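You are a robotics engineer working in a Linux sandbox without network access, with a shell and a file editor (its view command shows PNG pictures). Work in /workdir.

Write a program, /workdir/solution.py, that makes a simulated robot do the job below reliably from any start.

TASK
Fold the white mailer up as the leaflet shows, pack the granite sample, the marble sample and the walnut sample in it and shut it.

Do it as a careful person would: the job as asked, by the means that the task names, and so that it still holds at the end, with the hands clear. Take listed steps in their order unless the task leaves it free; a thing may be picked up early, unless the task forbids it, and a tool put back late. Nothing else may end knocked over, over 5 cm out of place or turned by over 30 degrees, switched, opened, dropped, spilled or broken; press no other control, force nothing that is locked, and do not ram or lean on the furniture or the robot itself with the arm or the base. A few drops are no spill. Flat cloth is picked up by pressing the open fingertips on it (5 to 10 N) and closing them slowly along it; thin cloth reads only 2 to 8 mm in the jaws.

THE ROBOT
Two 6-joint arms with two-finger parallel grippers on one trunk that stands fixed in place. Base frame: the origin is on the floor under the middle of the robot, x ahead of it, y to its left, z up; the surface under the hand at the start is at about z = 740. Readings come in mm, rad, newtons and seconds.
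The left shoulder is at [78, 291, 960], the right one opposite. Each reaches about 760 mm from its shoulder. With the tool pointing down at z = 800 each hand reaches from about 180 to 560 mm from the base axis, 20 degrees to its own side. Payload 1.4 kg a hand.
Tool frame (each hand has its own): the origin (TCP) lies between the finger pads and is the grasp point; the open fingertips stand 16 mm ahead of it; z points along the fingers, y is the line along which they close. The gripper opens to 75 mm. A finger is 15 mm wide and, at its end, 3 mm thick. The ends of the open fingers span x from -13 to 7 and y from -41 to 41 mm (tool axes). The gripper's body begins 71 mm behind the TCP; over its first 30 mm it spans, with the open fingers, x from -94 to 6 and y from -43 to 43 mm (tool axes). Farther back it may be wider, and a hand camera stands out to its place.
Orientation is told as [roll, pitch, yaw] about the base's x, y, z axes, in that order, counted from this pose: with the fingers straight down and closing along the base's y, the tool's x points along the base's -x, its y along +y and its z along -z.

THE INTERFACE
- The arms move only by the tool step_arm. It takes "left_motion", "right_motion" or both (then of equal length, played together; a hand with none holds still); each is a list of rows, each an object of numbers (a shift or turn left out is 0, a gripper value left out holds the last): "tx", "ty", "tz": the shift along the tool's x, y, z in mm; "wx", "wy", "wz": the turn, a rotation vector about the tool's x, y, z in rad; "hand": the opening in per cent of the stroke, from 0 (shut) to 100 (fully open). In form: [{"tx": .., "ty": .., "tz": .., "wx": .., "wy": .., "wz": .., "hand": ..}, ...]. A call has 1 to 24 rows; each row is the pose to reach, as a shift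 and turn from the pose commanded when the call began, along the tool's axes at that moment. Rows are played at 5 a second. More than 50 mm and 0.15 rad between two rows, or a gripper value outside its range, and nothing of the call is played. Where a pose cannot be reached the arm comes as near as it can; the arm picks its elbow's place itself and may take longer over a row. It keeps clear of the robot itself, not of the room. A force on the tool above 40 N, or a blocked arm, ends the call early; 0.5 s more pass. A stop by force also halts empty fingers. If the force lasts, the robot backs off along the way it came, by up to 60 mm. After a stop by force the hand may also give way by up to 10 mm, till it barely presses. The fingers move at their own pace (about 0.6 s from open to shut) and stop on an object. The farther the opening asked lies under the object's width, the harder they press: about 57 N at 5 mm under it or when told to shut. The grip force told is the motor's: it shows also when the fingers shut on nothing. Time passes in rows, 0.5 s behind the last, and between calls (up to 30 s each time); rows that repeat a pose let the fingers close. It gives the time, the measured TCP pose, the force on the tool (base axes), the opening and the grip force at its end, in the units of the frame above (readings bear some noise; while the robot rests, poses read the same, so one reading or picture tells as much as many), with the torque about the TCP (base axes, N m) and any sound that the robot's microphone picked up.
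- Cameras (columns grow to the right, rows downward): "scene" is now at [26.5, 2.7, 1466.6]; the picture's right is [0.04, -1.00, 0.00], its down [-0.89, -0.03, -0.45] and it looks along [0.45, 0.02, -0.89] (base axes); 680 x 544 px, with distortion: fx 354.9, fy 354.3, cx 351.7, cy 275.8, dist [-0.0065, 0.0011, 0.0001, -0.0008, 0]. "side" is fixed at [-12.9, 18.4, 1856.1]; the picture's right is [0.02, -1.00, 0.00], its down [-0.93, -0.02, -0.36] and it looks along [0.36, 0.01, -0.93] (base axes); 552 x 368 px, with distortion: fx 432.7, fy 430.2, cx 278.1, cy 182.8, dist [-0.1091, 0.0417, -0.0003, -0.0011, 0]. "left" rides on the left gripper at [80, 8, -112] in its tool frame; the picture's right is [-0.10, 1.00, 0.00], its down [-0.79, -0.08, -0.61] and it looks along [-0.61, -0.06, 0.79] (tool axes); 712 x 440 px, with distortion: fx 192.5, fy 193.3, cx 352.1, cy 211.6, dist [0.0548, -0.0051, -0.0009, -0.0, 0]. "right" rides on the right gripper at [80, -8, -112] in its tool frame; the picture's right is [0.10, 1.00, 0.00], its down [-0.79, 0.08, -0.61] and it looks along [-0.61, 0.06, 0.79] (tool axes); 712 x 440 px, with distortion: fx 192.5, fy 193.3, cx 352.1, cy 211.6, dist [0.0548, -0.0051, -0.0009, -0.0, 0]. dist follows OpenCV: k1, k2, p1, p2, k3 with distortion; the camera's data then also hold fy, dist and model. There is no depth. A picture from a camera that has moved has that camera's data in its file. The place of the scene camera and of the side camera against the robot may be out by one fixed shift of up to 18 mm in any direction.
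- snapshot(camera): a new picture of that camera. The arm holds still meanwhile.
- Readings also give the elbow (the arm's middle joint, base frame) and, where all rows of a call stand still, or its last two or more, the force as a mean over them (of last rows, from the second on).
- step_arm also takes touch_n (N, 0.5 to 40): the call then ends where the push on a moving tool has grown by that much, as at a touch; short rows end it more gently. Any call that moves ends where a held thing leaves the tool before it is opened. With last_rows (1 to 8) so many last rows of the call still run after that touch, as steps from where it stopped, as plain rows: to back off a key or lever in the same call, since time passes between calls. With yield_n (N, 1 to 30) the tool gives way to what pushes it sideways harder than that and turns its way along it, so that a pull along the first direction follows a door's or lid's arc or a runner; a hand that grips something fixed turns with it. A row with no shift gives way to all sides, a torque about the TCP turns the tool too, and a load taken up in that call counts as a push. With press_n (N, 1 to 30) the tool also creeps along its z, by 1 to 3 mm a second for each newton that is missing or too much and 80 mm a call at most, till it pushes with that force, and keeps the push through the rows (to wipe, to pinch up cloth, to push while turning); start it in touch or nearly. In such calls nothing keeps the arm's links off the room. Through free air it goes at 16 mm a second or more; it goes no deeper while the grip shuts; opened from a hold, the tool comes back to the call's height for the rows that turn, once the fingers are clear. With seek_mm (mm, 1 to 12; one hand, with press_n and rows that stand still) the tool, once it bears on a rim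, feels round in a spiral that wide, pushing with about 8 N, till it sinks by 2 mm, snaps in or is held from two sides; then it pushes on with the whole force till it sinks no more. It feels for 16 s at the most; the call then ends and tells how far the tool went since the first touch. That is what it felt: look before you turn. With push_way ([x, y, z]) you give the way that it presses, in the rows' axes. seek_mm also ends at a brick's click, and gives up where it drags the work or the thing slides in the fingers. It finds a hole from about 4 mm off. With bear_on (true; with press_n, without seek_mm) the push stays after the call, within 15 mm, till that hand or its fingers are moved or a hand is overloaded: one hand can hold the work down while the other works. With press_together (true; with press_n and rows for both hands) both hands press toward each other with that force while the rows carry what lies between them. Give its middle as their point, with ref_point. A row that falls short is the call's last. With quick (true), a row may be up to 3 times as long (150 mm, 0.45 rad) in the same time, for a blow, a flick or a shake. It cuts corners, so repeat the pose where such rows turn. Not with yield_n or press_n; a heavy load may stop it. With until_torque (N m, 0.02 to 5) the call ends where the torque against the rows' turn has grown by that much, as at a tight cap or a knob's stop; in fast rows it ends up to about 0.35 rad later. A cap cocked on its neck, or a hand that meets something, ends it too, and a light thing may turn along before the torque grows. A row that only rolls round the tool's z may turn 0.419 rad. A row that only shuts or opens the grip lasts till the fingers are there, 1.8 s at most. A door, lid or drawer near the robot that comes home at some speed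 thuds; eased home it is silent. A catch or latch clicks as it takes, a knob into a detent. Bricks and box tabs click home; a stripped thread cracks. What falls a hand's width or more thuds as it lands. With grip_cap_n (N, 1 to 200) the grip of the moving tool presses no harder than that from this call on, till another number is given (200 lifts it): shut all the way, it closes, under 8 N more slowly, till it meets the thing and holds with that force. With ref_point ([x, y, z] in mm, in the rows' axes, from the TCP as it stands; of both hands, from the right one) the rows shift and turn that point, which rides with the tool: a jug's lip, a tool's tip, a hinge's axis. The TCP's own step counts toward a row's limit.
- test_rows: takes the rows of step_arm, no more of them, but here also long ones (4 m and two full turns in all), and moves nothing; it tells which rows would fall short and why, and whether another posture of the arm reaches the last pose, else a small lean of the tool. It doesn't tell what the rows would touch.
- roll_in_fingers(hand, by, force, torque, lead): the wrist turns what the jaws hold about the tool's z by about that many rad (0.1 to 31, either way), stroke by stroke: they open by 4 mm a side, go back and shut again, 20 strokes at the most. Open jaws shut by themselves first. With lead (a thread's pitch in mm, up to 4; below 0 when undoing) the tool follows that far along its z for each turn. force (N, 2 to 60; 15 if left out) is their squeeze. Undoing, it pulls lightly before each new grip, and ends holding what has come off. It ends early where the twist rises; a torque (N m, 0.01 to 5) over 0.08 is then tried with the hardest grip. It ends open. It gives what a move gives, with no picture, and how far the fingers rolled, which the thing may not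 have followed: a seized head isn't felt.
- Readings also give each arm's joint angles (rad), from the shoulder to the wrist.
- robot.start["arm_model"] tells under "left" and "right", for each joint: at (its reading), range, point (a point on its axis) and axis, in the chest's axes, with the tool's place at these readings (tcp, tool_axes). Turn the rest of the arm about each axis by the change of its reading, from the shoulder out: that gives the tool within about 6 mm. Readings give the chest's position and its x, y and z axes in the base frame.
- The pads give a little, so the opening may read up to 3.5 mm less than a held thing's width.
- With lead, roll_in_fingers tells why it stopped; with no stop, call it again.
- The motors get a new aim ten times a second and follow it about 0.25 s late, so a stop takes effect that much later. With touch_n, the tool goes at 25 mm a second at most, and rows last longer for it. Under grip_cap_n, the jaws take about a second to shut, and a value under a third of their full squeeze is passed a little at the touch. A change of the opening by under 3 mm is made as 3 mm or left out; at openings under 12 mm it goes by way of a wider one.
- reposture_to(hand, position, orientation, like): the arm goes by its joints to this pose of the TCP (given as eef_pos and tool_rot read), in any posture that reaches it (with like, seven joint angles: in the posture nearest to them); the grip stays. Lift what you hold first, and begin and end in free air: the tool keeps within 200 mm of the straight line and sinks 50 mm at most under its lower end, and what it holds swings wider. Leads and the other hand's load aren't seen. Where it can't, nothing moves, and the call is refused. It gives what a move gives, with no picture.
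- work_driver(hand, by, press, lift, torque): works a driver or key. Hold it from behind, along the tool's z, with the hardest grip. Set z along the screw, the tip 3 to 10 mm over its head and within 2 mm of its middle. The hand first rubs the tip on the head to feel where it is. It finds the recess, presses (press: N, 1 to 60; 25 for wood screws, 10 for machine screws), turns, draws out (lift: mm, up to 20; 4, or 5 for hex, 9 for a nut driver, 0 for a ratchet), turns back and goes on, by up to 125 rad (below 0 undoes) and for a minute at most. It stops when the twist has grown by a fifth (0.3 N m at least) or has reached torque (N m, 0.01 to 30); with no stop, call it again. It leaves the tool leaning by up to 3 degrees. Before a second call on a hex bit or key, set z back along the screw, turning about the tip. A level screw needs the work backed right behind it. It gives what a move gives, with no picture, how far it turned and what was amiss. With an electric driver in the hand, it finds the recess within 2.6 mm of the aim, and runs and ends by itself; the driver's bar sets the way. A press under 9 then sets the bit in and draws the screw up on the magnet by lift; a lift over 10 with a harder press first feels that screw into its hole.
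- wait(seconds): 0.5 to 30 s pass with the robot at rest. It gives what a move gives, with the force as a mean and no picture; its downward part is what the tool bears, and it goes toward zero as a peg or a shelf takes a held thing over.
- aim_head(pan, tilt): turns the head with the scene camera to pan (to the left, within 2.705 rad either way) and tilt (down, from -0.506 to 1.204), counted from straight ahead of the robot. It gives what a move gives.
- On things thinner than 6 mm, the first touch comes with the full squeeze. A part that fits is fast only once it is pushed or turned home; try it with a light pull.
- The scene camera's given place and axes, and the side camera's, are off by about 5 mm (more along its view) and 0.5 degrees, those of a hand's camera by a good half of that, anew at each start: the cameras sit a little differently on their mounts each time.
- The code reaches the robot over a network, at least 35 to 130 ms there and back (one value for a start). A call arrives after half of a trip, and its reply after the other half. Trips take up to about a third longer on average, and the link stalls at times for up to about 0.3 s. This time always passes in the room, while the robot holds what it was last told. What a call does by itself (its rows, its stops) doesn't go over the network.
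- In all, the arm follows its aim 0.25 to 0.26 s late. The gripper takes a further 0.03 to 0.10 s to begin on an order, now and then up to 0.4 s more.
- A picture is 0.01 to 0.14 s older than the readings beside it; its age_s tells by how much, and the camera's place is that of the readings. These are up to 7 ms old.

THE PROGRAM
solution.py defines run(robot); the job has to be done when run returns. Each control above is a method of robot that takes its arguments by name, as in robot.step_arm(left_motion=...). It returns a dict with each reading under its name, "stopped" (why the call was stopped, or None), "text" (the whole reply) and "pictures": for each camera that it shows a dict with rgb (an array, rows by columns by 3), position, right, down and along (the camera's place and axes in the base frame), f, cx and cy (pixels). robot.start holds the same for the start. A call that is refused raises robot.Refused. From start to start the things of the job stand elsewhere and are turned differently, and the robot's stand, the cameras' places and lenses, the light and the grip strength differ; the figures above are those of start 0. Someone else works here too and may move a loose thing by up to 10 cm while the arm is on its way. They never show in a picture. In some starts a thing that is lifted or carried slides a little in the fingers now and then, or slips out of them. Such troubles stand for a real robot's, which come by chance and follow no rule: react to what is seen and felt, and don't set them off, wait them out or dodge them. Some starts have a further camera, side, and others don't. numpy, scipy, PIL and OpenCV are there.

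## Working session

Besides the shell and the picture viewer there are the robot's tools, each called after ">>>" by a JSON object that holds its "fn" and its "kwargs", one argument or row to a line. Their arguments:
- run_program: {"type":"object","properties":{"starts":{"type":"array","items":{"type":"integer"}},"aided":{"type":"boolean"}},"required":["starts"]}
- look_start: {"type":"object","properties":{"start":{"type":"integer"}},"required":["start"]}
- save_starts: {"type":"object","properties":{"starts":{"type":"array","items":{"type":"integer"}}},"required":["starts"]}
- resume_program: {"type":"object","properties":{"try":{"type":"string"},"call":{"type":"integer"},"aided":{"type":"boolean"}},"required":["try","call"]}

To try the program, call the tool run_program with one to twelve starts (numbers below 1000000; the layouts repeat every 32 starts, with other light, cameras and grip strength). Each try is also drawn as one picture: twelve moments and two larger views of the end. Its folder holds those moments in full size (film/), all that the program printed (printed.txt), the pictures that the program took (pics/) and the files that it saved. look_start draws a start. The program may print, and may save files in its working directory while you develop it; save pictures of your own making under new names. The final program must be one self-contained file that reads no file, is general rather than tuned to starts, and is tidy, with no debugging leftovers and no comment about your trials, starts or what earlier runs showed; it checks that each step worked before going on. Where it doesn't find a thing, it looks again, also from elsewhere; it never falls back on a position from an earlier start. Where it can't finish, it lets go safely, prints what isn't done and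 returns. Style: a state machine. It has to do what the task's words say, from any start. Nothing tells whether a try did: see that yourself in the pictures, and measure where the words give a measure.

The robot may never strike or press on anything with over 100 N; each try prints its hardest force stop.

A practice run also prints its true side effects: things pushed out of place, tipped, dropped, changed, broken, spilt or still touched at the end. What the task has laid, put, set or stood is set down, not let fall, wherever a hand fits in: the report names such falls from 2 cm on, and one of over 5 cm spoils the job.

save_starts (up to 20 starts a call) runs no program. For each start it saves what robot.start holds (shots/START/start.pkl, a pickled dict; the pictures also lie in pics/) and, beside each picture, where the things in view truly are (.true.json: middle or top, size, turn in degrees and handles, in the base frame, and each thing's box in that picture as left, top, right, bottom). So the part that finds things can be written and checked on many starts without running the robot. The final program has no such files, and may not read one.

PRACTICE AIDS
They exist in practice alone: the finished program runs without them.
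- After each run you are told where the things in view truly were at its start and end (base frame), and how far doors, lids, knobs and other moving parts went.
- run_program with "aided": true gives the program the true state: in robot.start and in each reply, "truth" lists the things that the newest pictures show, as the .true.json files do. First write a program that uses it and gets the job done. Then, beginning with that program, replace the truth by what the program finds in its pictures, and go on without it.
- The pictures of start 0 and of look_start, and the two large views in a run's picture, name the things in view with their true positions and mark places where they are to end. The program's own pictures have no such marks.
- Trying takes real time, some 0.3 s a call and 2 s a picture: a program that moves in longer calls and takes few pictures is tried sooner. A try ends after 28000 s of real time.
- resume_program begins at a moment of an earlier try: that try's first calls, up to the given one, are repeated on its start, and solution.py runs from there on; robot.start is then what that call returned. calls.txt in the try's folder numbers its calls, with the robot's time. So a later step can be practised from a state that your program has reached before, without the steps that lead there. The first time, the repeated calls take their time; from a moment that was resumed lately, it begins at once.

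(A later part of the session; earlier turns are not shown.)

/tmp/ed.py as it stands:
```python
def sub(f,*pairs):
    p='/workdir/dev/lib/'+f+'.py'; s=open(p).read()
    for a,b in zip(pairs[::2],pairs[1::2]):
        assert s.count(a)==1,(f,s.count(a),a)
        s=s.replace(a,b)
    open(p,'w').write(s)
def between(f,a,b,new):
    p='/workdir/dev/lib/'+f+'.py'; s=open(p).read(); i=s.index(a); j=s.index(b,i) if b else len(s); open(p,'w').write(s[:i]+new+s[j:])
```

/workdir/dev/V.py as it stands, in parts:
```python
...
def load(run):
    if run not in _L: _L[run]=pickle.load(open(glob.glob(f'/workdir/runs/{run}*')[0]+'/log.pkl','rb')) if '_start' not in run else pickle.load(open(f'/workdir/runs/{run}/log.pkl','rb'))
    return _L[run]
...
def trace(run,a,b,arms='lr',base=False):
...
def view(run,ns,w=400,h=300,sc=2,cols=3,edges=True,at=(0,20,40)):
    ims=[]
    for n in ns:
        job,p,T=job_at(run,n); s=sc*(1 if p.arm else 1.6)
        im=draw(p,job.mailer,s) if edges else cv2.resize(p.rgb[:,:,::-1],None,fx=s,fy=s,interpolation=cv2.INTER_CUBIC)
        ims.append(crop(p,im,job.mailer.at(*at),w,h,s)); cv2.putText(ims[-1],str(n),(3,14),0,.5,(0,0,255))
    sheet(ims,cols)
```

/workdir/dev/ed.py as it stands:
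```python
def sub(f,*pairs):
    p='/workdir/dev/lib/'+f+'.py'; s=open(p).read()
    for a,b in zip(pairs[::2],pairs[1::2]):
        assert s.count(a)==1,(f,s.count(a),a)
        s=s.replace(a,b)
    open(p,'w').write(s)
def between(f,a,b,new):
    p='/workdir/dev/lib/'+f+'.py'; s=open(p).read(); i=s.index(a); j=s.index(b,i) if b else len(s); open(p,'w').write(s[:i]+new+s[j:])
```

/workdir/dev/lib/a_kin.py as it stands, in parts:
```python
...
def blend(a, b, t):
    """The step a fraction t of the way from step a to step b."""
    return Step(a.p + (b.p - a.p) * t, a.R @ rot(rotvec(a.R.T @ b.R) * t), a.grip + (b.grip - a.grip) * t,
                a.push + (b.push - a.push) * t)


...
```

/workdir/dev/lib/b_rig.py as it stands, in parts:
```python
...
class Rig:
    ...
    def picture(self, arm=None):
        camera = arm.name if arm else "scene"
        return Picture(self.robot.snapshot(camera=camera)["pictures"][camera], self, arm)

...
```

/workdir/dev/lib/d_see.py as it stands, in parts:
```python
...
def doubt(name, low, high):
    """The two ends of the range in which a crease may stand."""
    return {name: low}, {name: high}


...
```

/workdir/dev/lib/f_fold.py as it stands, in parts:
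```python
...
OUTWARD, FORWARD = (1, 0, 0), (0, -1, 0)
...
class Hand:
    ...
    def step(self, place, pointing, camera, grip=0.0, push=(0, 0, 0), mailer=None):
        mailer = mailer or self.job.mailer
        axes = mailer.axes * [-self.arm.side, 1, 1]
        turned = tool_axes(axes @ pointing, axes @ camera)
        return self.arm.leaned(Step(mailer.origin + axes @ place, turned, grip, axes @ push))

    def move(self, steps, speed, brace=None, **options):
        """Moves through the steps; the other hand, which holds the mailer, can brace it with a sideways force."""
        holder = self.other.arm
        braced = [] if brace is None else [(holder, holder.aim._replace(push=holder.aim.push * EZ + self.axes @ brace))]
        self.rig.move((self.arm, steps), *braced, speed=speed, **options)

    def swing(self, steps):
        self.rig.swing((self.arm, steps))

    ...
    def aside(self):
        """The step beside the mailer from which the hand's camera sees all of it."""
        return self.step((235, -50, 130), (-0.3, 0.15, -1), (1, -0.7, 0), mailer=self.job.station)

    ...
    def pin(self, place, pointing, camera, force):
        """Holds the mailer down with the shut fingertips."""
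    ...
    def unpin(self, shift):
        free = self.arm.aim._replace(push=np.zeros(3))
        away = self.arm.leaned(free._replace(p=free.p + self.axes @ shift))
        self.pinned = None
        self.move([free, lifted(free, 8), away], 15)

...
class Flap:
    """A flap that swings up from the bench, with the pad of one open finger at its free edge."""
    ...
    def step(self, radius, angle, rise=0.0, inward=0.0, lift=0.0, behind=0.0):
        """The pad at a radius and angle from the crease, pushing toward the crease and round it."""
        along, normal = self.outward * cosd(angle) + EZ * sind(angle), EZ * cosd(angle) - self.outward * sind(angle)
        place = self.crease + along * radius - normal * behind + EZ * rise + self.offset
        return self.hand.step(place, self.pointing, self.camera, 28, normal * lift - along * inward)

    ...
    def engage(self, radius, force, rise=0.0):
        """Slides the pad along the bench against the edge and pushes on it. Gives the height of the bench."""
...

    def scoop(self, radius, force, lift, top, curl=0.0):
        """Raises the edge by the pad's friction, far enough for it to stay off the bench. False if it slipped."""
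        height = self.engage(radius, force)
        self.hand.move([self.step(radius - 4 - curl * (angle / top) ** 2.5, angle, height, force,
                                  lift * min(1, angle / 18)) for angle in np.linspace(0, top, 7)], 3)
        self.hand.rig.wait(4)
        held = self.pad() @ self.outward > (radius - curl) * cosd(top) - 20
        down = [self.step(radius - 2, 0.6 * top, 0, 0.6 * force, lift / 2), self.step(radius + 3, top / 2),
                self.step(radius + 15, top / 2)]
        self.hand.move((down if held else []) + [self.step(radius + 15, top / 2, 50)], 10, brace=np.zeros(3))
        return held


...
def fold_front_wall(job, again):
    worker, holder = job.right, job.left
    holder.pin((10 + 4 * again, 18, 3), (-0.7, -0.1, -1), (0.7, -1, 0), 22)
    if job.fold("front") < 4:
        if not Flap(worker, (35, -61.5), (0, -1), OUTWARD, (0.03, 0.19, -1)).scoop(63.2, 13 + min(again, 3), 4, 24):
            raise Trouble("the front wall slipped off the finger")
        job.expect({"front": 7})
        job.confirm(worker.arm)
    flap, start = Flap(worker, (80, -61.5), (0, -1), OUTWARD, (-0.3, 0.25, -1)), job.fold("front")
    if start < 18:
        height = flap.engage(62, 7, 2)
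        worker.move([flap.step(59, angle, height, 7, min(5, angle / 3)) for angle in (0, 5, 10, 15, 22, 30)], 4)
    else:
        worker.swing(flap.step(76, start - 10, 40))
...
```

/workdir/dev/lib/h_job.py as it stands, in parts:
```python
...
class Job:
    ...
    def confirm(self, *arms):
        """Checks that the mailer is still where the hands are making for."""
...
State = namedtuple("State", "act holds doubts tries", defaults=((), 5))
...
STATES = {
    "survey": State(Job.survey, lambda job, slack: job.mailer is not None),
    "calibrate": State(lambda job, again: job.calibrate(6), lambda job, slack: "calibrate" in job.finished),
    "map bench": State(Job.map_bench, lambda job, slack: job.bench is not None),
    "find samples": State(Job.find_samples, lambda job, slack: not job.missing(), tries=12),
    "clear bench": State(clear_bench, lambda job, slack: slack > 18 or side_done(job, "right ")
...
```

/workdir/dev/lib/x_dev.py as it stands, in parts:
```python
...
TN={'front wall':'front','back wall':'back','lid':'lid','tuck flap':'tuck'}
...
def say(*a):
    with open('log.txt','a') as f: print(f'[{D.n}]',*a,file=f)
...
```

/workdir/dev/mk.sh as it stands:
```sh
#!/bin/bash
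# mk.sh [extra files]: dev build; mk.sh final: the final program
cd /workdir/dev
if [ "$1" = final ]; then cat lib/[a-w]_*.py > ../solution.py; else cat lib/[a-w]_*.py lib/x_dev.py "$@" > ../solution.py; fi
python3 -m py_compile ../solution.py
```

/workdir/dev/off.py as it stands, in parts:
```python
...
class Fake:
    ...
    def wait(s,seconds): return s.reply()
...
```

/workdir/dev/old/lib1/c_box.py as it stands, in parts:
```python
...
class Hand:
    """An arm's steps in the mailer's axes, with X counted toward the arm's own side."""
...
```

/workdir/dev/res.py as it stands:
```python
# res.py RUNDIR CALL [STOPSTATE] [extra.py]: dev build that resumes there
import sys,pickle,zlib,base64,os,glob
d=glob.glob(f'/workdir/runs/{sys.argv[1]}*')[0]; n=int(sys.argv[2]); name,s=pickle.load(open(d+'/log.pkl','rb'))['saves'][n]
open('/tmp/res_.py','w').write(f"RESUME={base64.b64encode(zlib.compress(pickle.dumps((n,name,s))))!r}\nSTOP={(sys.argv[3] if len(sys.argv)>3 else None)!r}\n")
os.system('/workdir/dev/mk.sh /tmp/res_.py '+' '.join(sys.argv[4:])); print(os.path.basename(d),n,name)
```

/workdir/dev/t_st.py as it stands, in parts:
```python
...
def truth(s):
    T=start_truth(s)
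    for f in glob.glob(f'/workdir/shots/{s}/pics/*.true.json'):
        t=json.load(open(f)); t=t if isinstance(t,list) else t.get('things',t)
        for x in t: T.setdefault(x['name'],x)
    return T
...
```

```bash
cd /workdir/dev
cat > /tmp/x2.py <<'E'
def truth_front(job):
    D.truth={}; job.rig.picture(); t=D.truth.get('white mailer front wall'); return t['now'] if t else -99
def trial(job,pointing,yaw,force=13,top=13):
    w=job.right; flap=Flap(w,(35,-61.5),(0,-1),(1,yaw,0),pointing); radius=63.2
    height=flap.engage(radius,9)
    w.move([flap.step(radius-4,a,height,9,4*min(1,a/18)) for a in (0,3.5,7)],2.5)
    pre=truth_front(job)
    w.move([flap.step(radius-2,5,height,5,1),flap.step(radius+3,5,height),flap.step(radius+10,5,height)],4,brace=np.zeros(3))
    rest=truth_front(job)
    height=flap.engage(radius,force); p0=flap.pad(); e=truth_front(job)
    w.move([flap.step(radius-4,a,height,force,4*min(1,a/18)) for a in np.linspace(0,top,4)],2.5)
    a=truth_front(job); held=flap.pad()@flap.outward>40; last=None; F=None
    for f in (13,11.5,10,9,8,7,6,5,4,3,2):
        if not held: break
        w.move(flap.step(radius-4,top,height,f,4*top/18),2.5)
        pad=flap.pad(); held=pad@flap.outward>50
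        if held: last=f; F=(w.arm.force@w.axes).round()
    say('  TRIAL',pointing[:2],yaw,'pre',pre,rest,'engaged',p0-(0,0,height),e,'angle',a,'least',last,F,'end',truth_front(job))
    w.move([flap.step(radius+15,top/2,50)],10,brace=np.zeros(3))
    job.confirm(w.arm)
def exp(job,again):
    job.left.pin((10,18,3),(-0.7,-0.1,-1),(0.7,-1,0),22)
    for p,y in VAR: trial(job,(*p,-1),y)
    raise RuntimeError('done')
VAR=[((.03,.19),0),((-.02,.19),0),((.07,.19),0),((-.02,.19),.06),((-.06,.19),0),((-.02,.12),0),((-.02,.27),0),((.03,.19),0)]
STATES['front wall']=STATES['front wall']._replace(act=exp,tries=1)
E
python3 res.py 078_start42 116 "" /tmp/x2.py; sed -n 1,175p lib/g_carry.py
```

```text
078_start42 116 front wall


# ---------------------------------------------------------------- sliding things over the bench

PIVOT = vec(0, 60, 0)
OUTLINE = EDGE_PLACE[EDGE_CUT][::4] * [1, 1, 0]

# Inner corners of the blank's outline: a fingertip's place there, and the ways (degrees) between which it can push.
NOTCHES = [(vec(X * sx, Y, 0), 90 + (middle - 90) * sx, spread) for sx in (-1, 1) for X, Y, middle, spread
           in ((169, -67, 135, 45), (169, 67, 225, 45), (119, 128, 198, 68), (98, 246, 215, 35))]


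def driven(way):
    """The steps of a way, pulling against the friction that pressing on a thing brings."""
    return [step._replace(push=4.8 * unit(after.p - before.p))
            for before, step, after in zip(way[:1] + way, way, way[1:] + way[-1:])]


def slide(rig, arm, way):
    """Presses the fingertips on a thing and draws it along the steps, which are on its top."""
    rig.move((arm, lifted(way[0], 8)), speed=15)
    rig.settle(arm, tolerance=1.5)
    rig.move((arm, [lifted(way[0], 4)] * 8), press_n=8)
    rig.move((arm, [lifted(step, 4) for step in driven(way)]), speed=50, press_n=8)
    rig.settle(arm, tolerance=3, press_n=8)
    arm.trim = np.zeros(3)
    rig.move((arm, [lifted(way[-1], height) for height in (4, 20, 55)]), speed=15)
    rig.anchor(arm)


def outline(mailer):
    """Points round the part of the mailer that lies on the bench."""
    turns, shifts = mailer.frames()
    panels = EDGE_PANEL[EDGE_CUT][::4]
    return np.einsum("nij,nj->ni", turns[panels], OUTLINE) + shifts[panels]


def choose_station(bench, flat):
    """Where the mailer is worked on, with the lid away from the robot.

    A flat blank needs bench under the finger that lifts its front wall; far out, it is turned to keep the arms apart.
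    """
    x = max(382, bench.front + (153 if flat else 78))
    places = [Mailer(x, y, -90 + (x - 382) / 9) for y in range(-10, -61, -5)]
    return max(places, key=lambda place: min(bench.room(outline(place)).min(), 25) + place.pose[1] / 10)


def stations_between(corners, spacing):
    """Poses (x, y of the pivot, yaw) along straight legs through the corners."""
    poses = [corners[0]]
    for a, b in zip(corners, corners[1:]):
        count = math.ceil((np.linalg.norm((b - a)[:2]) + 2 * abs(b - a)[2]) / spacing)
        poses += [a + (b - a) * k / count for k in range(1, count + 1)]
    return np.array(poses)


def swept(poses, points):
    """Base-frame places of points (from the pivot, in the mailer's axes) at each of these poses."""
    turned = np.exp(1j * np.radians(poses[:, 2:])) * (points[:, 0] + 1j * points[:, 1])
    return np.stack([turned.real + poses[:, :1], turned.imag + poses[:, 1:2]], -1)


def plan_route(job):
    """The mailer's poses on its way to the station, turning where there is room for it."""
    mailer, bench = job.mailer, job.bench
    start, goal = (vec(*place.at(*PIVOT)[:2], place.pose[2]) for place in (mailer, job.station))
    points, spin = mailer.local(outline(mailer)) - PIVOT, wrap(goal[2] - start[2])
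    samples = vec(*[sample.p[:2] for sample in job.samples.values()]).reshape(-1, 2)

    def cost(corners):
        poses = stations_between(corners, 30)
        rim = swept(poses, points)
        middle = swept(poses, vec(0, 15, 0)[None] - PIVOT)[:, 0]
        harm = (3 * np.maximum(20 - bench.room(rim).min(1), 0)
                + 2 * np.maximum(max(bench.front - 38, 170) - rim[..., 0].min(1), 0)
                + np.maximum(max(bench.front + 100, 320) - middle[:, 0], 0) + np.maximum(middle[:, 0] - 500, 0) / 2)
        in_the_way = cdist(samples, rim.reshape(-1, 2)).min(1) < 65
        return harm.sum() + 10 * len(poses) + 25 * in_the_way.sum() + 20 * len(corners)

    routes = []
    for end in (start[2] + spin, start[2] + spin - math.copysign(360, spin))[:1 + (abs(spin) > 110)]:
        routes.append([start, vec(*goal[:2], end)])
        for x in range(400, 581, 20) if abs(spin) > 10 else ():
            for y in range(-220, 101, 20):
                routes += [[start, vec(x, y, start[2]), vec(x, y, end), vec(*goal[:2], end)],
                           [start, vec(x, y, (start[2] + end) / 2), vec(*goal[:2], end)]]
    return [Mailer(*(pose[:2] - (turn(EZ, pose[2]) @ PIVOT)[:2]), pose[2], mailer.folds)
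            for pose in stations_between(min(routes, key=cost), 8)]


def upright_way(arm, line):
    return [arm.leaned(Step(p, tool_axes((0, -0.08 * arm.side, -1), (-0.4, arm.side, 0))), 55) for p in line]


def facing(notch, other):
    """By how many degrees the way to another notch lies inside the ways in which a notch can be pushed."""
    X, Y, _ = other[0] - notch[0]
    return notch[2] - abs(wrap(math.degrees(math.atan2(Y, X)) - notch[1]))


def shoving_ways(job, route):
    """For each arm, the steps of a fingertip that comes into a notch, rides in it and leaves it; or None."""
    def way(arm, notch, places):
        seat, outside = notch[0], notch[0] - 14 * turn(EZ, notch[1]) @ EX
        return upright_way(arm, [places[0].at(*outside), *(place.at(*seat) for place in places),
                                 places[-1].at(*outside)])

    def usable(arm, step):
        return (step.p[0] > job.bench.front + 20 and job.bench.room(step.p) > 10
                and arm.reaches(step) and arm.reaches(lifted(step, 55))
                and all(math.dist(step.p, sample.p) > 62 for sample in job.samples.values()))

    def options(arm):
        keys = [route[round(k)] for k in np.linspace(0, len(route) - 1, 5)]
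        for notch in NOTCHES:
            steps = way(arm, notch, keys)
            if all(usable(arm, step) for step in steps):
                yield notch, [arm.skeleton(step) for step in steps], max(step.R[2, 2] for step in steps)

    best = -np.inf, None
    for (left, left_arm, left_lean), (right, right_arm, right_lean) in product(*map(options, job.rig.arms)):
        spare = min(facing(left, right), facing(right, left), 20)
        merit = spare + math.dist(left[0], right[0]) / 20 - 100 * max(left_lean, right_lean)
        if spare > -5 and merit > best[0] and min(cdist(*arms).min() for arms in zip(left_arm, right_arm)) > 165:
            best = merit, (left, right)
    return best[1] and {arm: way(arm, notch, route) for arm, notch in zip(job.rig.arms, best[1])}


def shove_blank(job, ways):
    """Shoves the flat blank along, caught between two fingertips that slide lightly over the bench."""
    rig = job.rig
    rig.move(*[(arm, lifted(way[0], 8)) for arm, way in ways.items()], speed=15)
    rig.settle(*ways, tolerance=1.5)
    rig.move(*[(arm, [lifted(way[0], 1)] * 10) for arm, way in ways.items()], press_n=2)
    rig.move(*[(arm, [lifted(step, 1) for step in way[:-1]]) for arm, way in ways.items()], speed=7, press_n=2)
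    rig.settle(*ways, tolerance=2, limit=20, press_n=2)
    for arm in ways:
        arm.trim = np.zeros(3)
    rig.move(*[(arm, [lifted(way[-2], 1), lifted(way[-1], 6), lifted(way[-1], 55)]) for arm, way in ways.items()],
             speed=10)
    rig.anchor(*ways)


def leading_ways(job, route):
    """For one of the arms, the steps of open fingers astride the front wall; or None."""
    for tilt in (0.1, 0.5):
        for hand in job.hands:
            way = [Step(place.at(-50 * hand.arm.side, -58, 46),
                        place.axes @ tool_axes((tilt * hand.arm.side, -0.08, -1), (-hand.arm.side, 0, 0)), 34)
                   for place in route]
            if all(hand.arm.reaches(lifted(step, height)) for step in way for height in (0, 55)):
                return {hand.arm: way}
    return None


def lead_box(job, ways):
    """Draws the mailer along by its front wall."""
    rig, ((arm, way),) = job.rig, ways.items()
    rig.move((arm, way[0]), speed=12)
    rig.settle(arm)
    held = [lifted(step, 2)._replace(grip=0) for step in way]
    rig.move((arm, [way[0]._replace(grip=0)] * 6 + held), speed=8, grip_cap_n=25)
    rig.settle(arm, tolerance=1.5)
    rig.move((arm, [way[-1]._replace(grip=0)] + [way[-1]] * 3 + [lifted(way[-1], 55)]), speed=12, grip_cap_n=200)


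def tug_mailer(job):
    """Draws the mailer, by a fingertip on its floor, toward where the hands can get a better hold of it."""
    start = job.mailer.at(0, 0, 4)
    shift = vec(max(job.bench.front + 215, 430), -job.mailer.axes[1, 1] * 70, start[2]) - start
    line = np.linspace(start, start + unit(shift) * min(np.linalg.norm(shift), 90), 12) + 30 * unit(shift)
    arm = job.rig.left if line[0][1] > 0 else job.rig.right
    way = upright_way(arm, line)
    job.rig.swing((arm, lifted(way[0], 55)))
    slide(job.rig, arm, way)
```

>>> {"fn": "resume_program", "kwargs": {
  "try": "078_start42",
  "call": 116,
  "aided": true
}}

```text
start 42: the program ran to its end; ended at 454 s after 302 calls; force stops 0; side effects: sample box is still touched; picture: runs/082_start42/film.png
truly, at the start (base frame, mm): white mailer middle [283.0, 25.0, 741.0], turned -80.0 degrees; granite sample middle [222.0, 404.0, 749.0], turned -110.0 degrees; white mailer inside top [287.0, 26.0, 743.0], turned -80.0 degrees; marble sample middle [409.0, 321.0, 749.0], turned -87.0 degrees; walnut sample middle [479.0, -182.0, 749.0], turned -68.0 degrees; white mailer right outer wall middle [307.0, -113.0, 741.0], turned to 0.0 degrees (shut 90.0, open 0.0); white mailer right front ear middle [216.0, -121.0, 741.0], turned to -0.0 degrees (shut 90.0, open 0.0); white mailer left inner wall middle [248.0, 231.0, 741.0], turned to 0.0 degrees (shut 90.0, open 0.0); white mailer right wall top middle [313.0, -147.0, 741.0], turned to 0.0 degrees (shut 90.0, open 0.0); white mailer front wall middle [192.0, 9.0, 741.0], turned to 0.0 degrees (shut 90.0, open 0.0); white mailer left wall top middle [254.0, 197.0, 741.0], turned to 0.0 degrees (shut 90.0, open 0.0);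 white mailer right back ear middle [396.0, -90.0, 741.0], turned to 0.0 degrees (shut 90.0, open 0.0); white mailer right inner wall middle [319.0, -181.0, 741.0], turned to 0.0 degrees (shut 90.0, open 0.0); white mailer back wall middle [375.0, 41.0, 741.0], turned to -0.0 degrees (shut 90.0, open 0.0); white mailer left outer wall middle [260.0, 163.0, 741.0], turned to 0.0 degrees (shut 90.0, open 0.0); white mailer left back ear middle [351.0, 171.0, 741.0], turned to 0.0 degrees (shut 90.0, open 0.0)
truly, at the end (base frame, mm): white mailer middle [385.0, -15.0, 741.0], turned -87.0 degrees; granite sample middle [222.0, 404.0, 749.0], turned -110.0 degrees; white mailer inside top [389.0, -14.0, 743.0], turned -87.0 degrees; marble sample middle [409.0, 321.0, 749.0], turned -87.0 degrees; walnut sample middle [476.0, -362.0, 749.0], turned -91.0 degrees; white mailer back wall middle [478.0, -10.0, 742.0], turned to 0.0 degrees (shut 90.0, open 0.0); white mailer front wall middle [292.0, -19.0, 744.0], turned to 3.8 degrees (shut 90.0, open 0.0); white mailer left outer wall middle [378.0, 125.0, 742.0], turned to 0.0 degrees (shut 90.0, open 0.0); white mailer right front ear middle [300.0, -151.0, 744.0], turned to 0.2 degrees (shut 90.0, open 0.0); white mailer left back ear middle [470.0, 122.0, 742.0], turned to 0.2 degrees (shut 90.0, open 0.0); white mailer left wall top middle [376.0, 160.0, 742.0], turned to -0.0 degrees (shut 90.0, open 0.0); white mailer left front ear middle [286.0, 113.0, 743.0], turned to -0.0 degrees (shut 90.0, open 0.0); white mailer right outer wall middle [392.0, -154.0, 742.0], turned to 0.1 degrees (shut 90.0, open 0.0); white mailer lid middle [569.0, -5.0, 742.0], turned to -0.0 degrees (shut 90.0, open 0.0); white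 mailer right back ear middle [483.0, -142.0, 742.0], turned to 0.0 degrees (shut 90.0, open 0.0); white mailer left inner wall middle [374.0, 194.0, 742.0], turned to -0.0 degrees (shut 90.0, open 0.0)
truly, parts that move: white mailer right outer wall turns from 90 (shut) to 0 (open) degrees: 0 at the start, 0 to 0.1 on the way, 0.1 at the end; white mailer right front ear turns from 90 (shut) to 0 (open) degrees: -0 at the start, -0 to 0.2 on the way, 0.2 at the end; white mailer left inner wall turns from 90 (shut) to 0 (open) degrees: 0 at the start, 0 to 0 on the way, -0 at the end; white mailer right wall top turns from 90 (shut) to 0 (open) degrees: 0 at the start, 0 to 0 on the way, 0 at the end; white mailer front wall turns from 90 (shut) to 0 (open) degrees: 0 at the start, 0 to 15.5 on the way, 3.8 at the end; white mailer left wall top turns from 90 (shut) to 0 (open) degrees: 0 at the start, 0 to 0 on the way, -0 at the end; white mailer right back ear turns from 90 (shut) to 0 (open) degrees: 0 at the start, 0 to 0 on the way, 0 at the end; white mailer right inner wall turns from 90 (shut) to 0 (open) degrees: 0 at the start, 0 to 0 on the way, 0 at the end
end front wall {}
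```

```bash
cd /workdir; grep -v "^ " runs/082_start42/log.txt | cut -c1-200
```

```text
[116] >>> front wall  t=0 real=0
[155]   TRIAL (0.03, 0.19) 0 pre 4.9 0.9 engaged [  1.9 -58.1   2.7] 0.8 angle 11.0 least 2 [ 2. -3. -3.] end 11.8
[190]   TRIAL (-0.02, 0.19) 0 pre 7.3 6.3 engaged [  1.7 -57.2   2.7] 3.0 angle 13.5 least 2 [-2. -3. -4.] end 14.6
[228]   TRIAL (0.07, 0.19) 0 pre 7.6 6.3 engaged [  3.2 -57.9   2.6] 3.0 angle 12.9 least 2 [ 5. -6. -2.] end 14.3
[267]   TRIAL (-0.02, 0.19) 0.06 pre 7.1 6.3 engaged [  1.6 -57.5   3. ] 3.1 angle 13.6 least 2 [-3. -2. -1.] end 14.4
[305]   TRIAL (-0.06, 0.19) 0 pre 6.4 6.4 engaged [  2.5 -57.3   2.5] 3.0 angle 14.1 least 2 [-2. -3. -4.] end 14.2
[341]   TRIAL (-0.02, 0.12) 0 pre 5.2 4.3 engaged [  2.3 -56.9   2.6] 0.8 angle 10.4 least 2 [-0. -2. -1.] end 11.1
[378]   TRIAL (-0.02, 0.27) 0 pre 8.4 6.3 engaged [  3.  -56.    3.3] 5.1 angle 14.1 least 2 [ 3. -4. -1.] end 14.2
[415]   TRIAL (0.03, 0.19) 0 pre 7.7 6.2 engaged [  3.1 -57.7   2.2] 3.0 angle 11.4 least 2 [ 0. -2. -1.] end 14.0
[418] Traceback (most recent call last):
RuntimeError: done

[418] STOPPED at front wall t=454 real=507
```

```bash
cd /workdir/dev
cat > /tmp/e.py <<'E'
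exec(open('/workdir/dev/ed.py').read())
sub('f_fold','''    def scoop(self, radius, force, lift, top, curl=0.0):''','''    def loosen(self, radius):
        """Bends the flap up a little; its edge then rests high enough for the fingertip to get under it."""
        height = self.engage(radius, 9)
        self.hand.move([self.step(radius - 4, angle, height, 9, angle / 4.5) for angle in (0, 3.5, 7)], 2.5)
        self.hand.move([self.step(radius - 2, 5, height, 5, 1), self.step(radius + 3, 5, height),
                        self.step(radius + 10, 5, height)], 4, brace=np.zeros(3))

    def scoop(self, radius, force, lift, top, curl=0.0):''',
'''holder.pin((10 + 4 * again, 18, 3), (-0.7''','''holder.pin((10, 18, 3), (-0.7''',
'''        if not Flap(worker, (35, -61.5), (0, -1), OUTWARD, (0.03, 0.19, -1)).scoop(63.2, 13 + min(again, 3), 4, 24):
''','''        flap = Flap(worker, (35, -61.5), (0, -1), OUTWARD, (0.01 - 0.02 * again, 0.19 + 0.02 * again, -1))
        flap.loosen(63.2)
        if not flap.scoop(63.2, 12 + min(again, 3), 4, 24):
''')
E
python3 /tmp/e.py; grep -n "loosen" lib/f_fold.py; tail -22 ../runs/078_start32/log.txt | cut -c1-250; python3 -c "
exec(open('V.py').read())
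trace('078_start32',645,668,'r')
"
```

```text
130:    def loosen(self, radius):
174:        flap.loosen(63.2)
[544] >>> pack walnut  t=962 real=1413
[546]    locate walnut [ 517. -392.   68.] 0.78 [ 514. -388.  749.   70.]
[548]    locate walnut [ 517. -392.   68.] 0.78 [ 514. -388.  749.   70.]
[562]    track 1 share 0.96 moved 4.2 [377.7 -11.7 -91.6]
[569]    locate walnut [361.9 -63.8   4. ] 0.83 [378. -63. 752.   0.]
[574]    = [375.5 -15.  -91.3]/[373. -11. -92.] front=89/89 back=90/89 lt=90/86 li=90/94 rw=-2/-4  gra=in[-51.   4.]/[372.  35. 752.   0.] mar=in[0. 4.]/[378. -17. 752. 178.] wal=in[51.  4.]/[378. -63. 752.   0.]
[574] >>> tuck flap  t=1003 real=1458
[576]    track 1 share 0.96 moved 4.0 [377.6 -11.7 -91.4]
[582]    track 2 share 0.89 moved 3.2 [376.4 -12.7 -91.7]
[596]    = [375.  -14.5 -91.5]/[373. -11. -92.] front=90/89 back=90/89 lid=-6/-1 tuck=64/0 lt=90/86 li=90/94 rw=-1/-4 
[596] >>> left wing  t=1048 real=1531
[599]    track 1 share 0.94 moved 4.8 [377.2 -11.  -91.8]
[618]    = [375.4 -13.1 -91.6]/[373. -11. -92.] front=90/89 back=91/90 lid=-11/-7 tuck=66/0 lw=99/95 lt=90/86 li=90/94 rw=-1/-4 
[618] >>> right wing  t=1098 real=1604
[637]    track 3 share 0.91 moved 3.5 [374.9 -15.1 -91.6]
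[637]    = [374.9 -15.1 -91.6]/[373. -11. -92.] front=90/89 back=92/89 lid=-14/-10 tuck=67/0 lw=99/95 lt=90/86 li=90/94 rw=97/94 
[637] >>> shut lid  t=1145 real=1676
[639]    track 1 share 0.95 moved 4.9 [376.2 -10.8 -91.9]
[653]    ! step_arm ['stopped in row 17 (right hand): the held thing left the tool; the commanded pose is now the measured one']
[668]    track 3 share 0.95 moved 4.8 [375.9  -7.5 -91.7]
[668]    = [375.9  -7.5 -91.7]/[372. -10. -92.] front=89/90 back=92/91 lid=83/35 tuck=88/63 lw=91/95 lt=90/95 li=90/85 rw=91/93 
[668] FINISHED t=1213 real=1803
645 r aim[198.1 111.6 158.5] at[197.3 111.1 157.7] F[-2 -4  1] g0
646 r aim[ 38.1 112.1 158.5] at[ 36.7 112.1 160.9] F[ 1 -4  0] g0
647 r aim[ 37.7 -29.  115.7] at[ 38.2 -26.6 115. ] F[1 2 5] g0
648 r aim[ 37.7 -29.  115.7] at[ 38.2 -26.8 114.9] F[0 1 2] g0
649 r aim[ 37.9  43.3 170.6] at[ 39.2  44.7 170. ] F[ 0 -3  0] g0
650 r aim[  6.2 -31.6 203.9] at[  5.9 -31.6 203.7] F[-3  3  0] g54
653 r aim[ -8.9 -30.3 120.4] at[ -8.9 -30.3 120.4] F[ 1 -1  2] g33
654 r aim[ -8.9 -30.3 120.4] at[ -9.  -31.  120.7] F[-3 -1  2] g32
655 r aim[-11.6 -41.7  85. ] at[ -9.6 -27.9  93.3] F[ 1 -2  4] g31
656 r aim[-11.7 -63.   52. ] at[ -6.2 -54.3  52.4] F[ 0 -6 20] g60
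657 r aim[-11.7 -63.   52. ] at[ -6.2 -54.2  52.3] F[ 1 -6 20] g60
658 r aim[  5.2 -30.4 196.3] at[  4.2 -27.2 198.5] F[ 2 -3 -1] g54
659 r aim[  7.1 -30.7 203.9] at[  7.2 -28.1 206.3] F[-2  1  0] g54
660 r aim[233.3 -36.2 130. ] at[234.8 -30.6 132.2] F[-1  2  0] g0
661 r aim[233.3 -36.2 130. ] at[234.8 -30.8 132.2] F[-1  2  0] g0
662 r aim[233.3 -36.2 130. ] at[234.8 -30.8 132.1] F[ 0  1 -1] g0
663 r aim[234.8 -30.9 132.1] at[234.8 -30.9 132.1] F[1 2 0] g0
664 r aim[234.8 -30.9 132.1] at[235.  -30.7 132.1] F[0 0 1] g0
665 r aim[234.8 -30.9 132.1] at[231.2  27.3 120.4] F[ 0 -4  0] g75
```

```bash
cd /workdir/dev; cat > /tmp/x3.py <<'E'
def tr(job,tag):
    D.truth={}; job.rig.picture(); job.rig.picture(job.left.arm); job.rig.picture(job.right.arm)
    T={TN[k[13:]]:t['now'] for k,t in D.truth.items() if k[13:] in TN}
    say('   ',tag,job.right.place,(job.right.arm.force@job.right.axes).round(),{k:v for k,v in T.items() if k in('lid','tuck','front','back','left wing','right wing')})
import inspect
_src='''
def shut_lid2(job, again):
    worker, holder = job.right, job.left
'''
_move=Hand.move
def move(self,steps,speed,brace=None,**o):
    if D.watch and isinstance(steps,list) and self is self.job.right and speed in(5,8) and len(steps) in(5,3):
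        for s in steps:
            if speed==8 and s is steps[1]:
                a=self.arm.aim
                for k in(.2,.4,.6): _move(self,blend(a,s,k),speed,brace,**o); tr(self.job,f'  k{k}')
            _move(self,s,speed,brace,**o); tr(self.job,f'sp{speed}')
    else: _move(self,steps,speed,brace,**o)
Hand.move=move; D.watch=True
def press(job,again):
    D.watch=False
    hand=job.right; tr(job,'before')
    hand.pin((0,-40,66),(-0.3,0.2,-1),OUTWARD,14); job.rig.wait(5); tr(job,'pressed')
    hand.unpin((0,0,60)); tr(job,'released'); job.rig.wait(20); tr(job,'20 s')
    hand.swing(hand.aside())
STATES['press lid']=State(press,lambda job,slack:'press lid' in job.finished,[doubt('lid',70,92)])
E
python3 res.py 078_start32 637 "" /tmp/x3.py; cat lib/c_box.py | sed -n 1,75p
```

```text
078_start32 637 shut lid


# ---------------------------------------------------------------- the mailer

# The mailer's own axes: X along the front wall to the right, Y toward the lid, Z up; the origin is under the floor's
# middle. A panel is (parent, a point of its crease, the way it extends from there, its outline), all of the flat blank.
def mirrored(points, sx=-1, sy=1):
    return [(x * sx, y * sy) for x, y in points]


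def both_halves(half):
    return half + mirrored(half)[::-1]


EAR = [(105, 63.5), (108, 63.5), (160, 65), (163.7, 69), (163.7, 106.8), (138.7, 120.6), (105, 123)]
WING = [(97, 127.4), (100.1, 127.6), (114.5, 132.2), (129.2, 144.4), (142, 161.3), (152, 178.4), (152.1, 219.1),
        (97, 238.4)]
PANELS = {
    "floor": (None, (0, 0), (0, 1), both_halves([(108.3, -61.5), (108.3, 61.5)])),
    "front": ("floor", (0, -61.5), (0, -1),
              both_halves([(105, -61.5), (105, -124.7), (10, -124.8), (7, -118), (2, -115)])),
    "back": ("floor", (0, 61.5), (0, 1), both_halves([(105, 61.5), (105, 124.5)])),
    "lid": ("back", (0, 124.5), (0, 1), both_halves([(98.5, 124.5), (98.5, 244.3)])),
    "tuck": ("lid", (0, 244.3), (0, 1), both_halves([(93, 244.3), (93, 284.8), (86.7, 295.7), (75.5, 301.9)])),
}
for sx, end in ((-1, "left "), (1, "right ")):
    PANELS.update({
        end + "front ear": ("front", (105 * sx, 0), (sx, 0), mirrored(EAR, sx, -1)),
        end + "back ear": ("back", (105 * sx, 0), (sx, 0), mirrored(EAR, sx)),
        end + "wing": ("lid", (97 * sx, 0), (sx, 0), mirrored(WING, sx)),
        end + "outer": ("floor", (108.3 * sx, 0), (sx, 0),
                        mirrored([(108.3, -62), (171.3, -63), (171.3, 63), (108.3, 62)], sx)),
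        end + "top": (end + "outer", (171.3 * sx, 0), (sx, 0),
                      mirrored([(171.3, -61), (178, -59.1), (178, 59.1), (171.3, 61)], sx)),
        end + "inner": (end + "top", (178 * sx, 0), (sx, 0),
                        mirrored([(178, -59.1), (241.3, -56), (241.3, 56), (178, 59.1)], sx)),
    })


NAMES = list(PANELS)
CREASES = np.array([(*PANELS[name][1], 1.5) for name in NAMES])
CREASE_AXES = np.array([(PANELS[name][2][1], -PANELS[name][2][0], 0.0) for name in NAMES])


def rides_on(name, other):
    return name is not None and (name == other or rides_on(PANELS[name][0], other))


RIDES_ON = np.array([[rides_on(name, other) for other in NAMES] for name in NAMES])
PANEL_MAP = np.full((900, 1000), -1, np.int32)
for index, name in enumerate(NAMES):
    corners = np.round((np.array(PANELS[name][3]) + [250, 135]) * 2).astype(np.int32)
    cv2.fillPoly(PANEL_MAP, [corners], index)


def panel_at(flat):
    """The index of the panel at points of the flat blank, or -1."""
    cells = np.clip((flat[..., :2] + [250, 135]) * 2 + 0.5, 0, [999, 899]).astype(int)
    return PANEL_MAP[cells[..., 1], cells[..., 0]]


def panel_edges(spacing=6.0):
    """Points along all panels' edges: the panel, the place, the outward way, and whether the card is cut there."""
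    rows = []
    for index, name in enumerate(NAMES):
        corners = np.array([(x, y, 1.5) for x, y in PANELS[name][3]])
        for a, b in zip(corners, np.roll(corners, -1, 0)):
            count = int(np.linalg.norm(b - a) / spacing - 0.3)
            for k in range(count):
                p, out = a + (b - a) * (k + 0.5) / count, cross(unit(b - a), EZ)
                out = out if panel_at(p - 2 * out) == index else -out
                other = int(panel_at(p + 1.2 * out))
                crease = other >= 0 and (PANELS[name][0] == NAMES[other] or PANELS[NAMES[other]][0] == name)
                if not (abs(p[0]) > 240 and 19 < abs(p[1]) < 46):
                    rows.append((index, p, out, not crease))
```

>>> {"fn": "resume_program", "kwargs": {
  "try": "078_start32",
  "call": 637,
  "aided": true
}}

```text
start 32: the program ran to its end; ended at 1321 s after 163 calls; force stops 1, the hardest at 40 N; side effects: none; picture: runs/083_start32/film.png
truly, at the start (base frame, mm): white mailer middle [340.0, -38.0, 741.0], turned -83.0 degrees; granite sample middle [283.0, 331.0, 749.0], turned -8.0 degrees; white mailer inside top [344.0, -37.0, 743.0], turned -83.0 degrees; marble sample middle [475.0, 270.0, 749.0], turned -80.0 degrees; walnut sample middle [514.0, -388.0, 749.0], turned 160.0 degrees; white mailer left inner wall middle [313.0, 170.0, 741.0], turned to 0.0 degrees (shut 90.0, open 0.0); white mailer left wall top middle [318.0, 136.0, 741.0], turned to 0.0 degrees (shut 90.0, open 0.0); white mailer left back ear middle [414.0, 105.0, 741.0], turned to 0.0 degrees (shut 90.0, open 0.0); white mailer left outer wall middle [322.0, 101.0, 741.0], turned to 0.0 degrees (shut 90.0, open 0.0); white mailer left lid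 wing middle [509.0, 105.0, 741.0], turned to 0.0 degrees (shut 90.0, open 0.0); white mailer left front ear middle [232.0, 82.0, 741.0], turned to -0.0 degrees (shut 90.0, open 0.0); white mailer back wall middle [432.0, -26.0, 741.0], turned to -0.0 degrees (shut 90.0, open 0.0); white mailer right inner wall middle [366.0, -245.0, 741.0], turned to 0.0 degrees (shut 90.0, open 0.0); white mailer lid middle [523.0, -14.0, 741.0], turned to -0.0 degrees (shut 90.0, open 0.0); white mailer right wall top middle [362.0, -211.0, 741.0], turned to 0.0 degrees (shut 90.0, open 0.0); white mailer right front ear middle [266.0, -180.0, 741.0], turned to -0.0 degrees (shut 90.0, open 0.0)
truly, at the end (base frame, mm): white mailer middle [372.0, -11.0, 741.0], turned -92.0 degrees; granite sample middle [372.0, 36.0, 752.0], turned -90.0 degrees; white mailer inside top [376.0, -11.0, 743.0], turned -92.0 degrees; marble sample middle [380.0, -17.0, 752.0], turned -92.0 degrees; walnut sample middle [377.0, -63.0, 752.0], turned 90.0 degrees; white mailer right wall top middle [368.0, -116.0, 805.0], turned to 87.3 degrees (shut 90.0, open 0.0); white mailer left wall top middle [376.0, 94.0, 804.0], turned to 94.1 degrees (shut 90.0, open 0.0); white mailer right outer wall middle [368.0, -119.0, 773.0], turned to 89.6 degrees (shut 90.0, open 0.0); white mailer left outer wall middle [376.0, 98.0, 773.0], turned to 89.6 degrees (shut 90.0, open 0.0); white mailer right back ear middle [402.0, -117.0, 771.0], turned to 89.6 degrees (shut 90.0, open 0.0); white mailer left back ear middle [410.0, 93.0, 771.0], turned to 89.6 degrees (shut 90.0, open 0.0); white mailer right inner wall middle [368.0, -112.0, 774.0], turned to 92.1 degrees (shut 90.0, open 0.0); white mailer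 left inner wall middle [376.0, 90.0, 773.0], turned to 85.2 degrees (shut 90.0, open 0.0); white mailer right lid wing middle [369.0, -106.0, 779.0], turned to 93.4 degrees (shut 90.0, open 0.0); white mailer left lid wing middle [376.0, 84.0, 779.0], turned to 94.5 degrees (shut 90.0, open 0.0); white mailer left front ear middle [342.0, 95.0, 772.0], turned to 89.6 degrees (shut 90.0, open 0.0)
truly, parts that move: white mailer left inner wall turns from 90 (shut) to 0 (open) degrees: 0 at the start, 0 to 110.1 on the way, 85.2 at the end; white mailer left wall top turns from 90 (shut) to 0 (open) degrees: 0 at the start, 0 to 98.5 on the way, 94.1 at the end; white mailer left back ear turns from 90 (shut) to 0 (open) degrees: 0 at the start, -50.4 to 158.3 on the way, 89.6 at the end; white mailer left outer wall turns from 90 (shut) to 0 (open) degrees: 0 at the start, -0.1 to 90.4 on the way, 89.6 at the end; white mailer left lid wing turns from 90 (shut) to 0 (open) degrees: 0 at the start, 0 to 159.7 on the way, 94.5 at the end; white mailer left front ear turns from 90 (shut) to 0 (open) degrees: -0 at the start, -73 to 157.1 on the way, 89.6 at the end; white mailer back wall turns from 90 (shut) to 0 (open) degrees: -0 at the start, -0 to 153.7 on the way, 90.7 at the end; white mailer right inner wall turns from 90 (shut) to 0 (open) degrees: 0 at the start, -1.3 to 108 on the way, 92.1 at the end
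end None {'find samples': 1, 'clear bench': 2, 'shut lid': 1}
```

```bash
cd /workdir; cat runs/083_start32/log.txt | cut -c1-220
```

```text
[637] >>> shut lid  t=0 real=1241
[639]    track 1 share 0.94 moved 4.6 [376.3 -11.  -91.8]
[653]    ! step_arm ['stopped in row 17 (right hand): the held thing left the tool; the commanded pose is now the measured one']
[659]     sp5 [-10.  -50.5  80.9] [1. 3. 1.] {'tuck': 103.3, 'left wing': 96.9, 'lid': 67.9, 'front': 89.3, 'right wing': 93.4}
[663]     sp5 [ -8.5 -56.3  67.5] [ 2. -1.  2.] {'tuck': 99.4, 'left wing': 102.2, 'front': 89.3, 'lid': 77.8, 'right wing': 93.4}
[667]     sp5 [ -6.8 -57.3  55.1] [ 1. -3. 13.] {'tuck': 94.3, 'left wing': 116.9, 'front': 89.3, 'lid': 84.9, 'right wing': 93.4}
[671]     sp5 [ -4.5 -57.9  52.3] [ 1. -4. 20.] {'tuck': 94.0, 'front': 89.3, 'left wing': 125.6, 'lid': 85.3, 'right wing': 93.4}
[675]     sp5 [ -4.4 -57.8  52.3] [ 1. -3. 18.] {'tuck': 94.0, 'front': 89.3, 'left wing': 126.0, 'lid': 85.3, 'right wing': 93.4}
[680]     sp8 [ -9.6 -53.9  56. ] [ 4. -2.  3.] {'tuck': 93.9, 'front': 89.3, 'left wing': 129.6, 'lid': 85.4, 'right wing': 93.4}
[684]       k0.2 [ -9.4 -51.6  66.8] [ 0.  0. -1.] {'tuck': 94.0, 'left wing': 129.8, 'front': 89.3, 'lid': 85.3, 'right wing': 93.4}
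[688]       k0.4 [ -9.4 -45.   82.5] [ 0. -2. -2.] {'left wing': 129.8, 'tuck': 94.0, 'lid': 85.3, 'front': 89.3, 'right wing': 93.4}
[692]       k0.6 [ -9.1 -38.4 100.3] [-1.  0. -2.] {'left wing': 129.8, 'lid': 85.3, 'tuck': 94.0, 'front': 89.3, 'right wing': 93.4}
[696]     sp8 [-11.  -24.5 130. ] [-1. -1. -2.] {'left wing': 129.8, 'lid': 85.3, 'tuck': 94.0, 'front': 89.3, 'back': 91.1}
[700]     sp8 [  8.1 -29.6 203.3] [-0.  0. -2.] {'left wing': 129.8, 'lid': 85.3, 'tuck': 94.0, 'front': 89.3, 'back': 91.1}
[709]    track 3 share 0.93 moved 4.5 [375.8  -7.8 -92. ]
[709]    = [375.8  -7.8 -92. ]/[372. -11. -92.] front=88/89 back=92/91 lid=81/85 tuck=88/94 lw=91/95 lt=90/95 li=90/85 rw=91/93 
[709] >>> shut lid 1 t=1220 real=1373
[711]    track 1 share 0.94 moved 4.0 [377.2 -11.1 -91.8]
[718]    track 2 share 0.92 moved 3.4 [376.1 -11.1 -92.1]
[724]     sp5 [ -6.1 -64.9  72.8] [-2.  2. -1.] {'left wing': 94.5, 'tuck': 92.9, 'front': 89.3, 'lid': 86.6, 'right wing': 93.4}
[728]     sp5 [ -3.6 -69.   59.6] [ 4. -3.  1.] {'tuck': 92.9, 'front': 89.3, 'left wing': 94.5, 'lid': 86.6, 'right wing': 93.4}
[732]     sp5 [ -2.  -70.2  47.4] [ 1. -2.  9.] {'front': 89.3, 'tuck': 88.1, 'left wing': 94.5, 'lid': 91.5, 'right wing': 93.4}
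[736]     sp5 [ -0.2 -71.   45.7] [-0. -2. 13.] {'front': 89.3, 'tuck': 88.1, 'left wing': 94.5, 'lid': 91.5, 'right wing': 93.4}
[740]     sp5 [ -0.2 -71.   45.7] [-0. -3. 14.] {'front': 89.3, 'tuck': 88.1, 'left wing': 94.5, 'lid': 91.5, 'right wing': 93.4}
[745]     sp8 [ -9.9 -63.3  52.4] [ 2. -2.  2.] {'front': 89.4, 'tuck': 88.1, 'left wing': 94.5, 'lid': 91.5, 'right wing': 93.4}
[749]       k0.2 [ -9.9 -58.5  66.6] [-1. -1. -2.] {'front': 89.4, 'left wing': 94.5, 'tuck': 88.1, 'lid': 91.5, 'right wing': 93.4}
[753]       k0.4 [-10.6 -50.4  82.5] [-1. -1. -1.] {'left wing': 94.5, 'front': 89.4, 'tuck': 88.1, 'lid': 91.5}
[757]       k0.6 [-10.6 -42.9  97.3] [-0. -1. -2.] {'left wing': 94.5, 'lid': 91.4, 'front': 89.4, 'tuck': 88.1, 'right wing': 93.4}
[761]     sp8 [-10.3 -28.1 128. ] [-1. -1. -2.] {'left wing': 94.5, 'lid': 91.4, 'front': 89.4, 'tuck': 88.1, 'back': 90.7}
[765]     sp8 [  7.8 -32.1 204.4] [ 2. -2. -2.] {'left wing': 94.5, 'lid': 91.4, 'tuck': 88.2, 'front': 89.4, 'back': 90.7}
[772]    track 3 share 0.83 moved 3.5 [376.6 -14.6 -92.1]
[772]    = [376.6 -14.6 -92.1]/[372. -11. -92.] front=86/89 back=92/91 lid=91/91 tuck=88/88 lw=91/94 lt=90/94 li=90/85 rw=91/93 
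[772] >>> press lid  t=1276 real=1475
[775]     before [228.4  28.7 120.1] [ 0. -5. -1.] {'right wing': 93.4, 'left wing': 94.5}
[777]    track 1 share 0.91 moved 4.8 [376.4  -9.9 -92.2]
[783]    track 2 share 0.85 moved 6.2 [375.6  -8.5 -92. ]
[787]     pressed [ 12.4 -45.4  61.3] [-1.  1. 13.] {'front': 89.4, 'tuck': 88.1, 'lid': 91.5, 'right wing': 93.4, 'back': 90.7, 'left wing': 94.5}
[791]     released [  6.1 -39.7 127. ] [-1. -0. -3.] {'lid': 91.5, 'front': 89.4, 'tuck': 88.1, 'right wing': 93.4, 'back': 90.7, 'left wing': 94.5}
[795]     20 s [  5.6 -39.3 127.9] [-0.  0. -1.] {'lid': 91.5, 'front': 89.4, 'tuck': 88.1, 'right wing': 93.4, 'back': 90.7, 'left wing': 94.5}
[800]    track 3 share 0.86 moved 6.1 [376.3 -14.5 -92.1]
[800]    = [376.3 -14.5 -92.1]/[372. -11. -92.] front=86/89 back=92/91 lid=91/92 tuck=88/88 lw=91/94 lt=90/94 li=90/85 rw=91/93 
[800] FINISHED t=1321 real=1514
```

```bash
cd /workdir/dev
python3 -c "
exec(open('V.py').read())
L=load('083_start32'); print([(e['n'],e['cam']) for e in L['pics'] if 655<e['n']<680 or 728<e['n']<741])
view('083_start32',[658,674,673,739],w=560,h=380,sc=2.5,cols=2,edges=False,at=(-100,-15,66))
trace('083_start32',641,643,'l'); trace('083_start32',672,672,'l'); trace('083_start32',713,716,'l'); trace('083_start32',737,737,'l')
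"
```

```text
[(657, 'scene'), (658, 'left'), (659, 'right'), (661, 'scene'), (662, 'left'), (663, 'right'), (665, 'scene'), (666, 'left'), (667, 'right'), (669, 'scene'), (670, 'left'), (671, 'right'), (673, 'scene'), (674, 'left'), (675, 'right'), (678, 'scene'), (679, 'left'), (730, 'scene'), (731, 'left'), (732, 'right'), (734, 'scene'), (735, 'left'), (736, 'right'), (738, 'scene'), (739, 'left'), (740, 'right')]
641 l aim[105.  -15.   73.1] at[105.4 -16.2  72.6] F[0 0 0] g0
642 l aim[105.  -15.   65.1] at[105.6 -16.5  60.7] F[ 0  0 19] g0
672 l aim[101.3 -18.   65.1] at[102.9 -18.1  58.8] F[-3  0 20] g0
713 l aim[105.  -15.   65.1] at[107.6 -16.9  62.2] F[ 1  1 24] g0
716 l aim[105.  -15.   65.1] at[107.5 -16.7  62.4] F[ 1  1 24] g0
737 l aim[108.3 -15.5  65.1] at[110.6 -16.7  62.5] F[ 1  2 23] g0
```

View /workdir/dev/view/a.png

```text
The path /workdir/dev/view/a.png does not exist. Please provide a valid path.
```

```bash
cd /workdir/dev; grep -n "def sheet" -A6 L.py; ls -la /workdir/view/a.png
```

```text
14:def sheet(ims,cols,name='a'):
15-    h=max(i.shape[0] for i in ims); w=max(i.shape[1] for i in ims)
16-    ims=[cv2.copyMakeBorder(i,0,h-i.shape[0],0,w-i.shape[1],0) for i in ims]; cols=min(cols,len(ims))
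17-    while len(ims)%cols: ims.append(ims[0]*0)
18-    cv2.imwrite(f'/workdir/view/{name}.png',np.vstack([np.hstack(ims[i:i+cols]) for i in range(0,len(ims),cols)]))
19-def start(s): return pickle.load(open(f'/workdir/shots/{s}/start.pkl','rb'))
20-def start_truth(s):
-rw-r--r-- 1 agent agent 934511 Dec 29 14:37 /workdir/view/a.png
```

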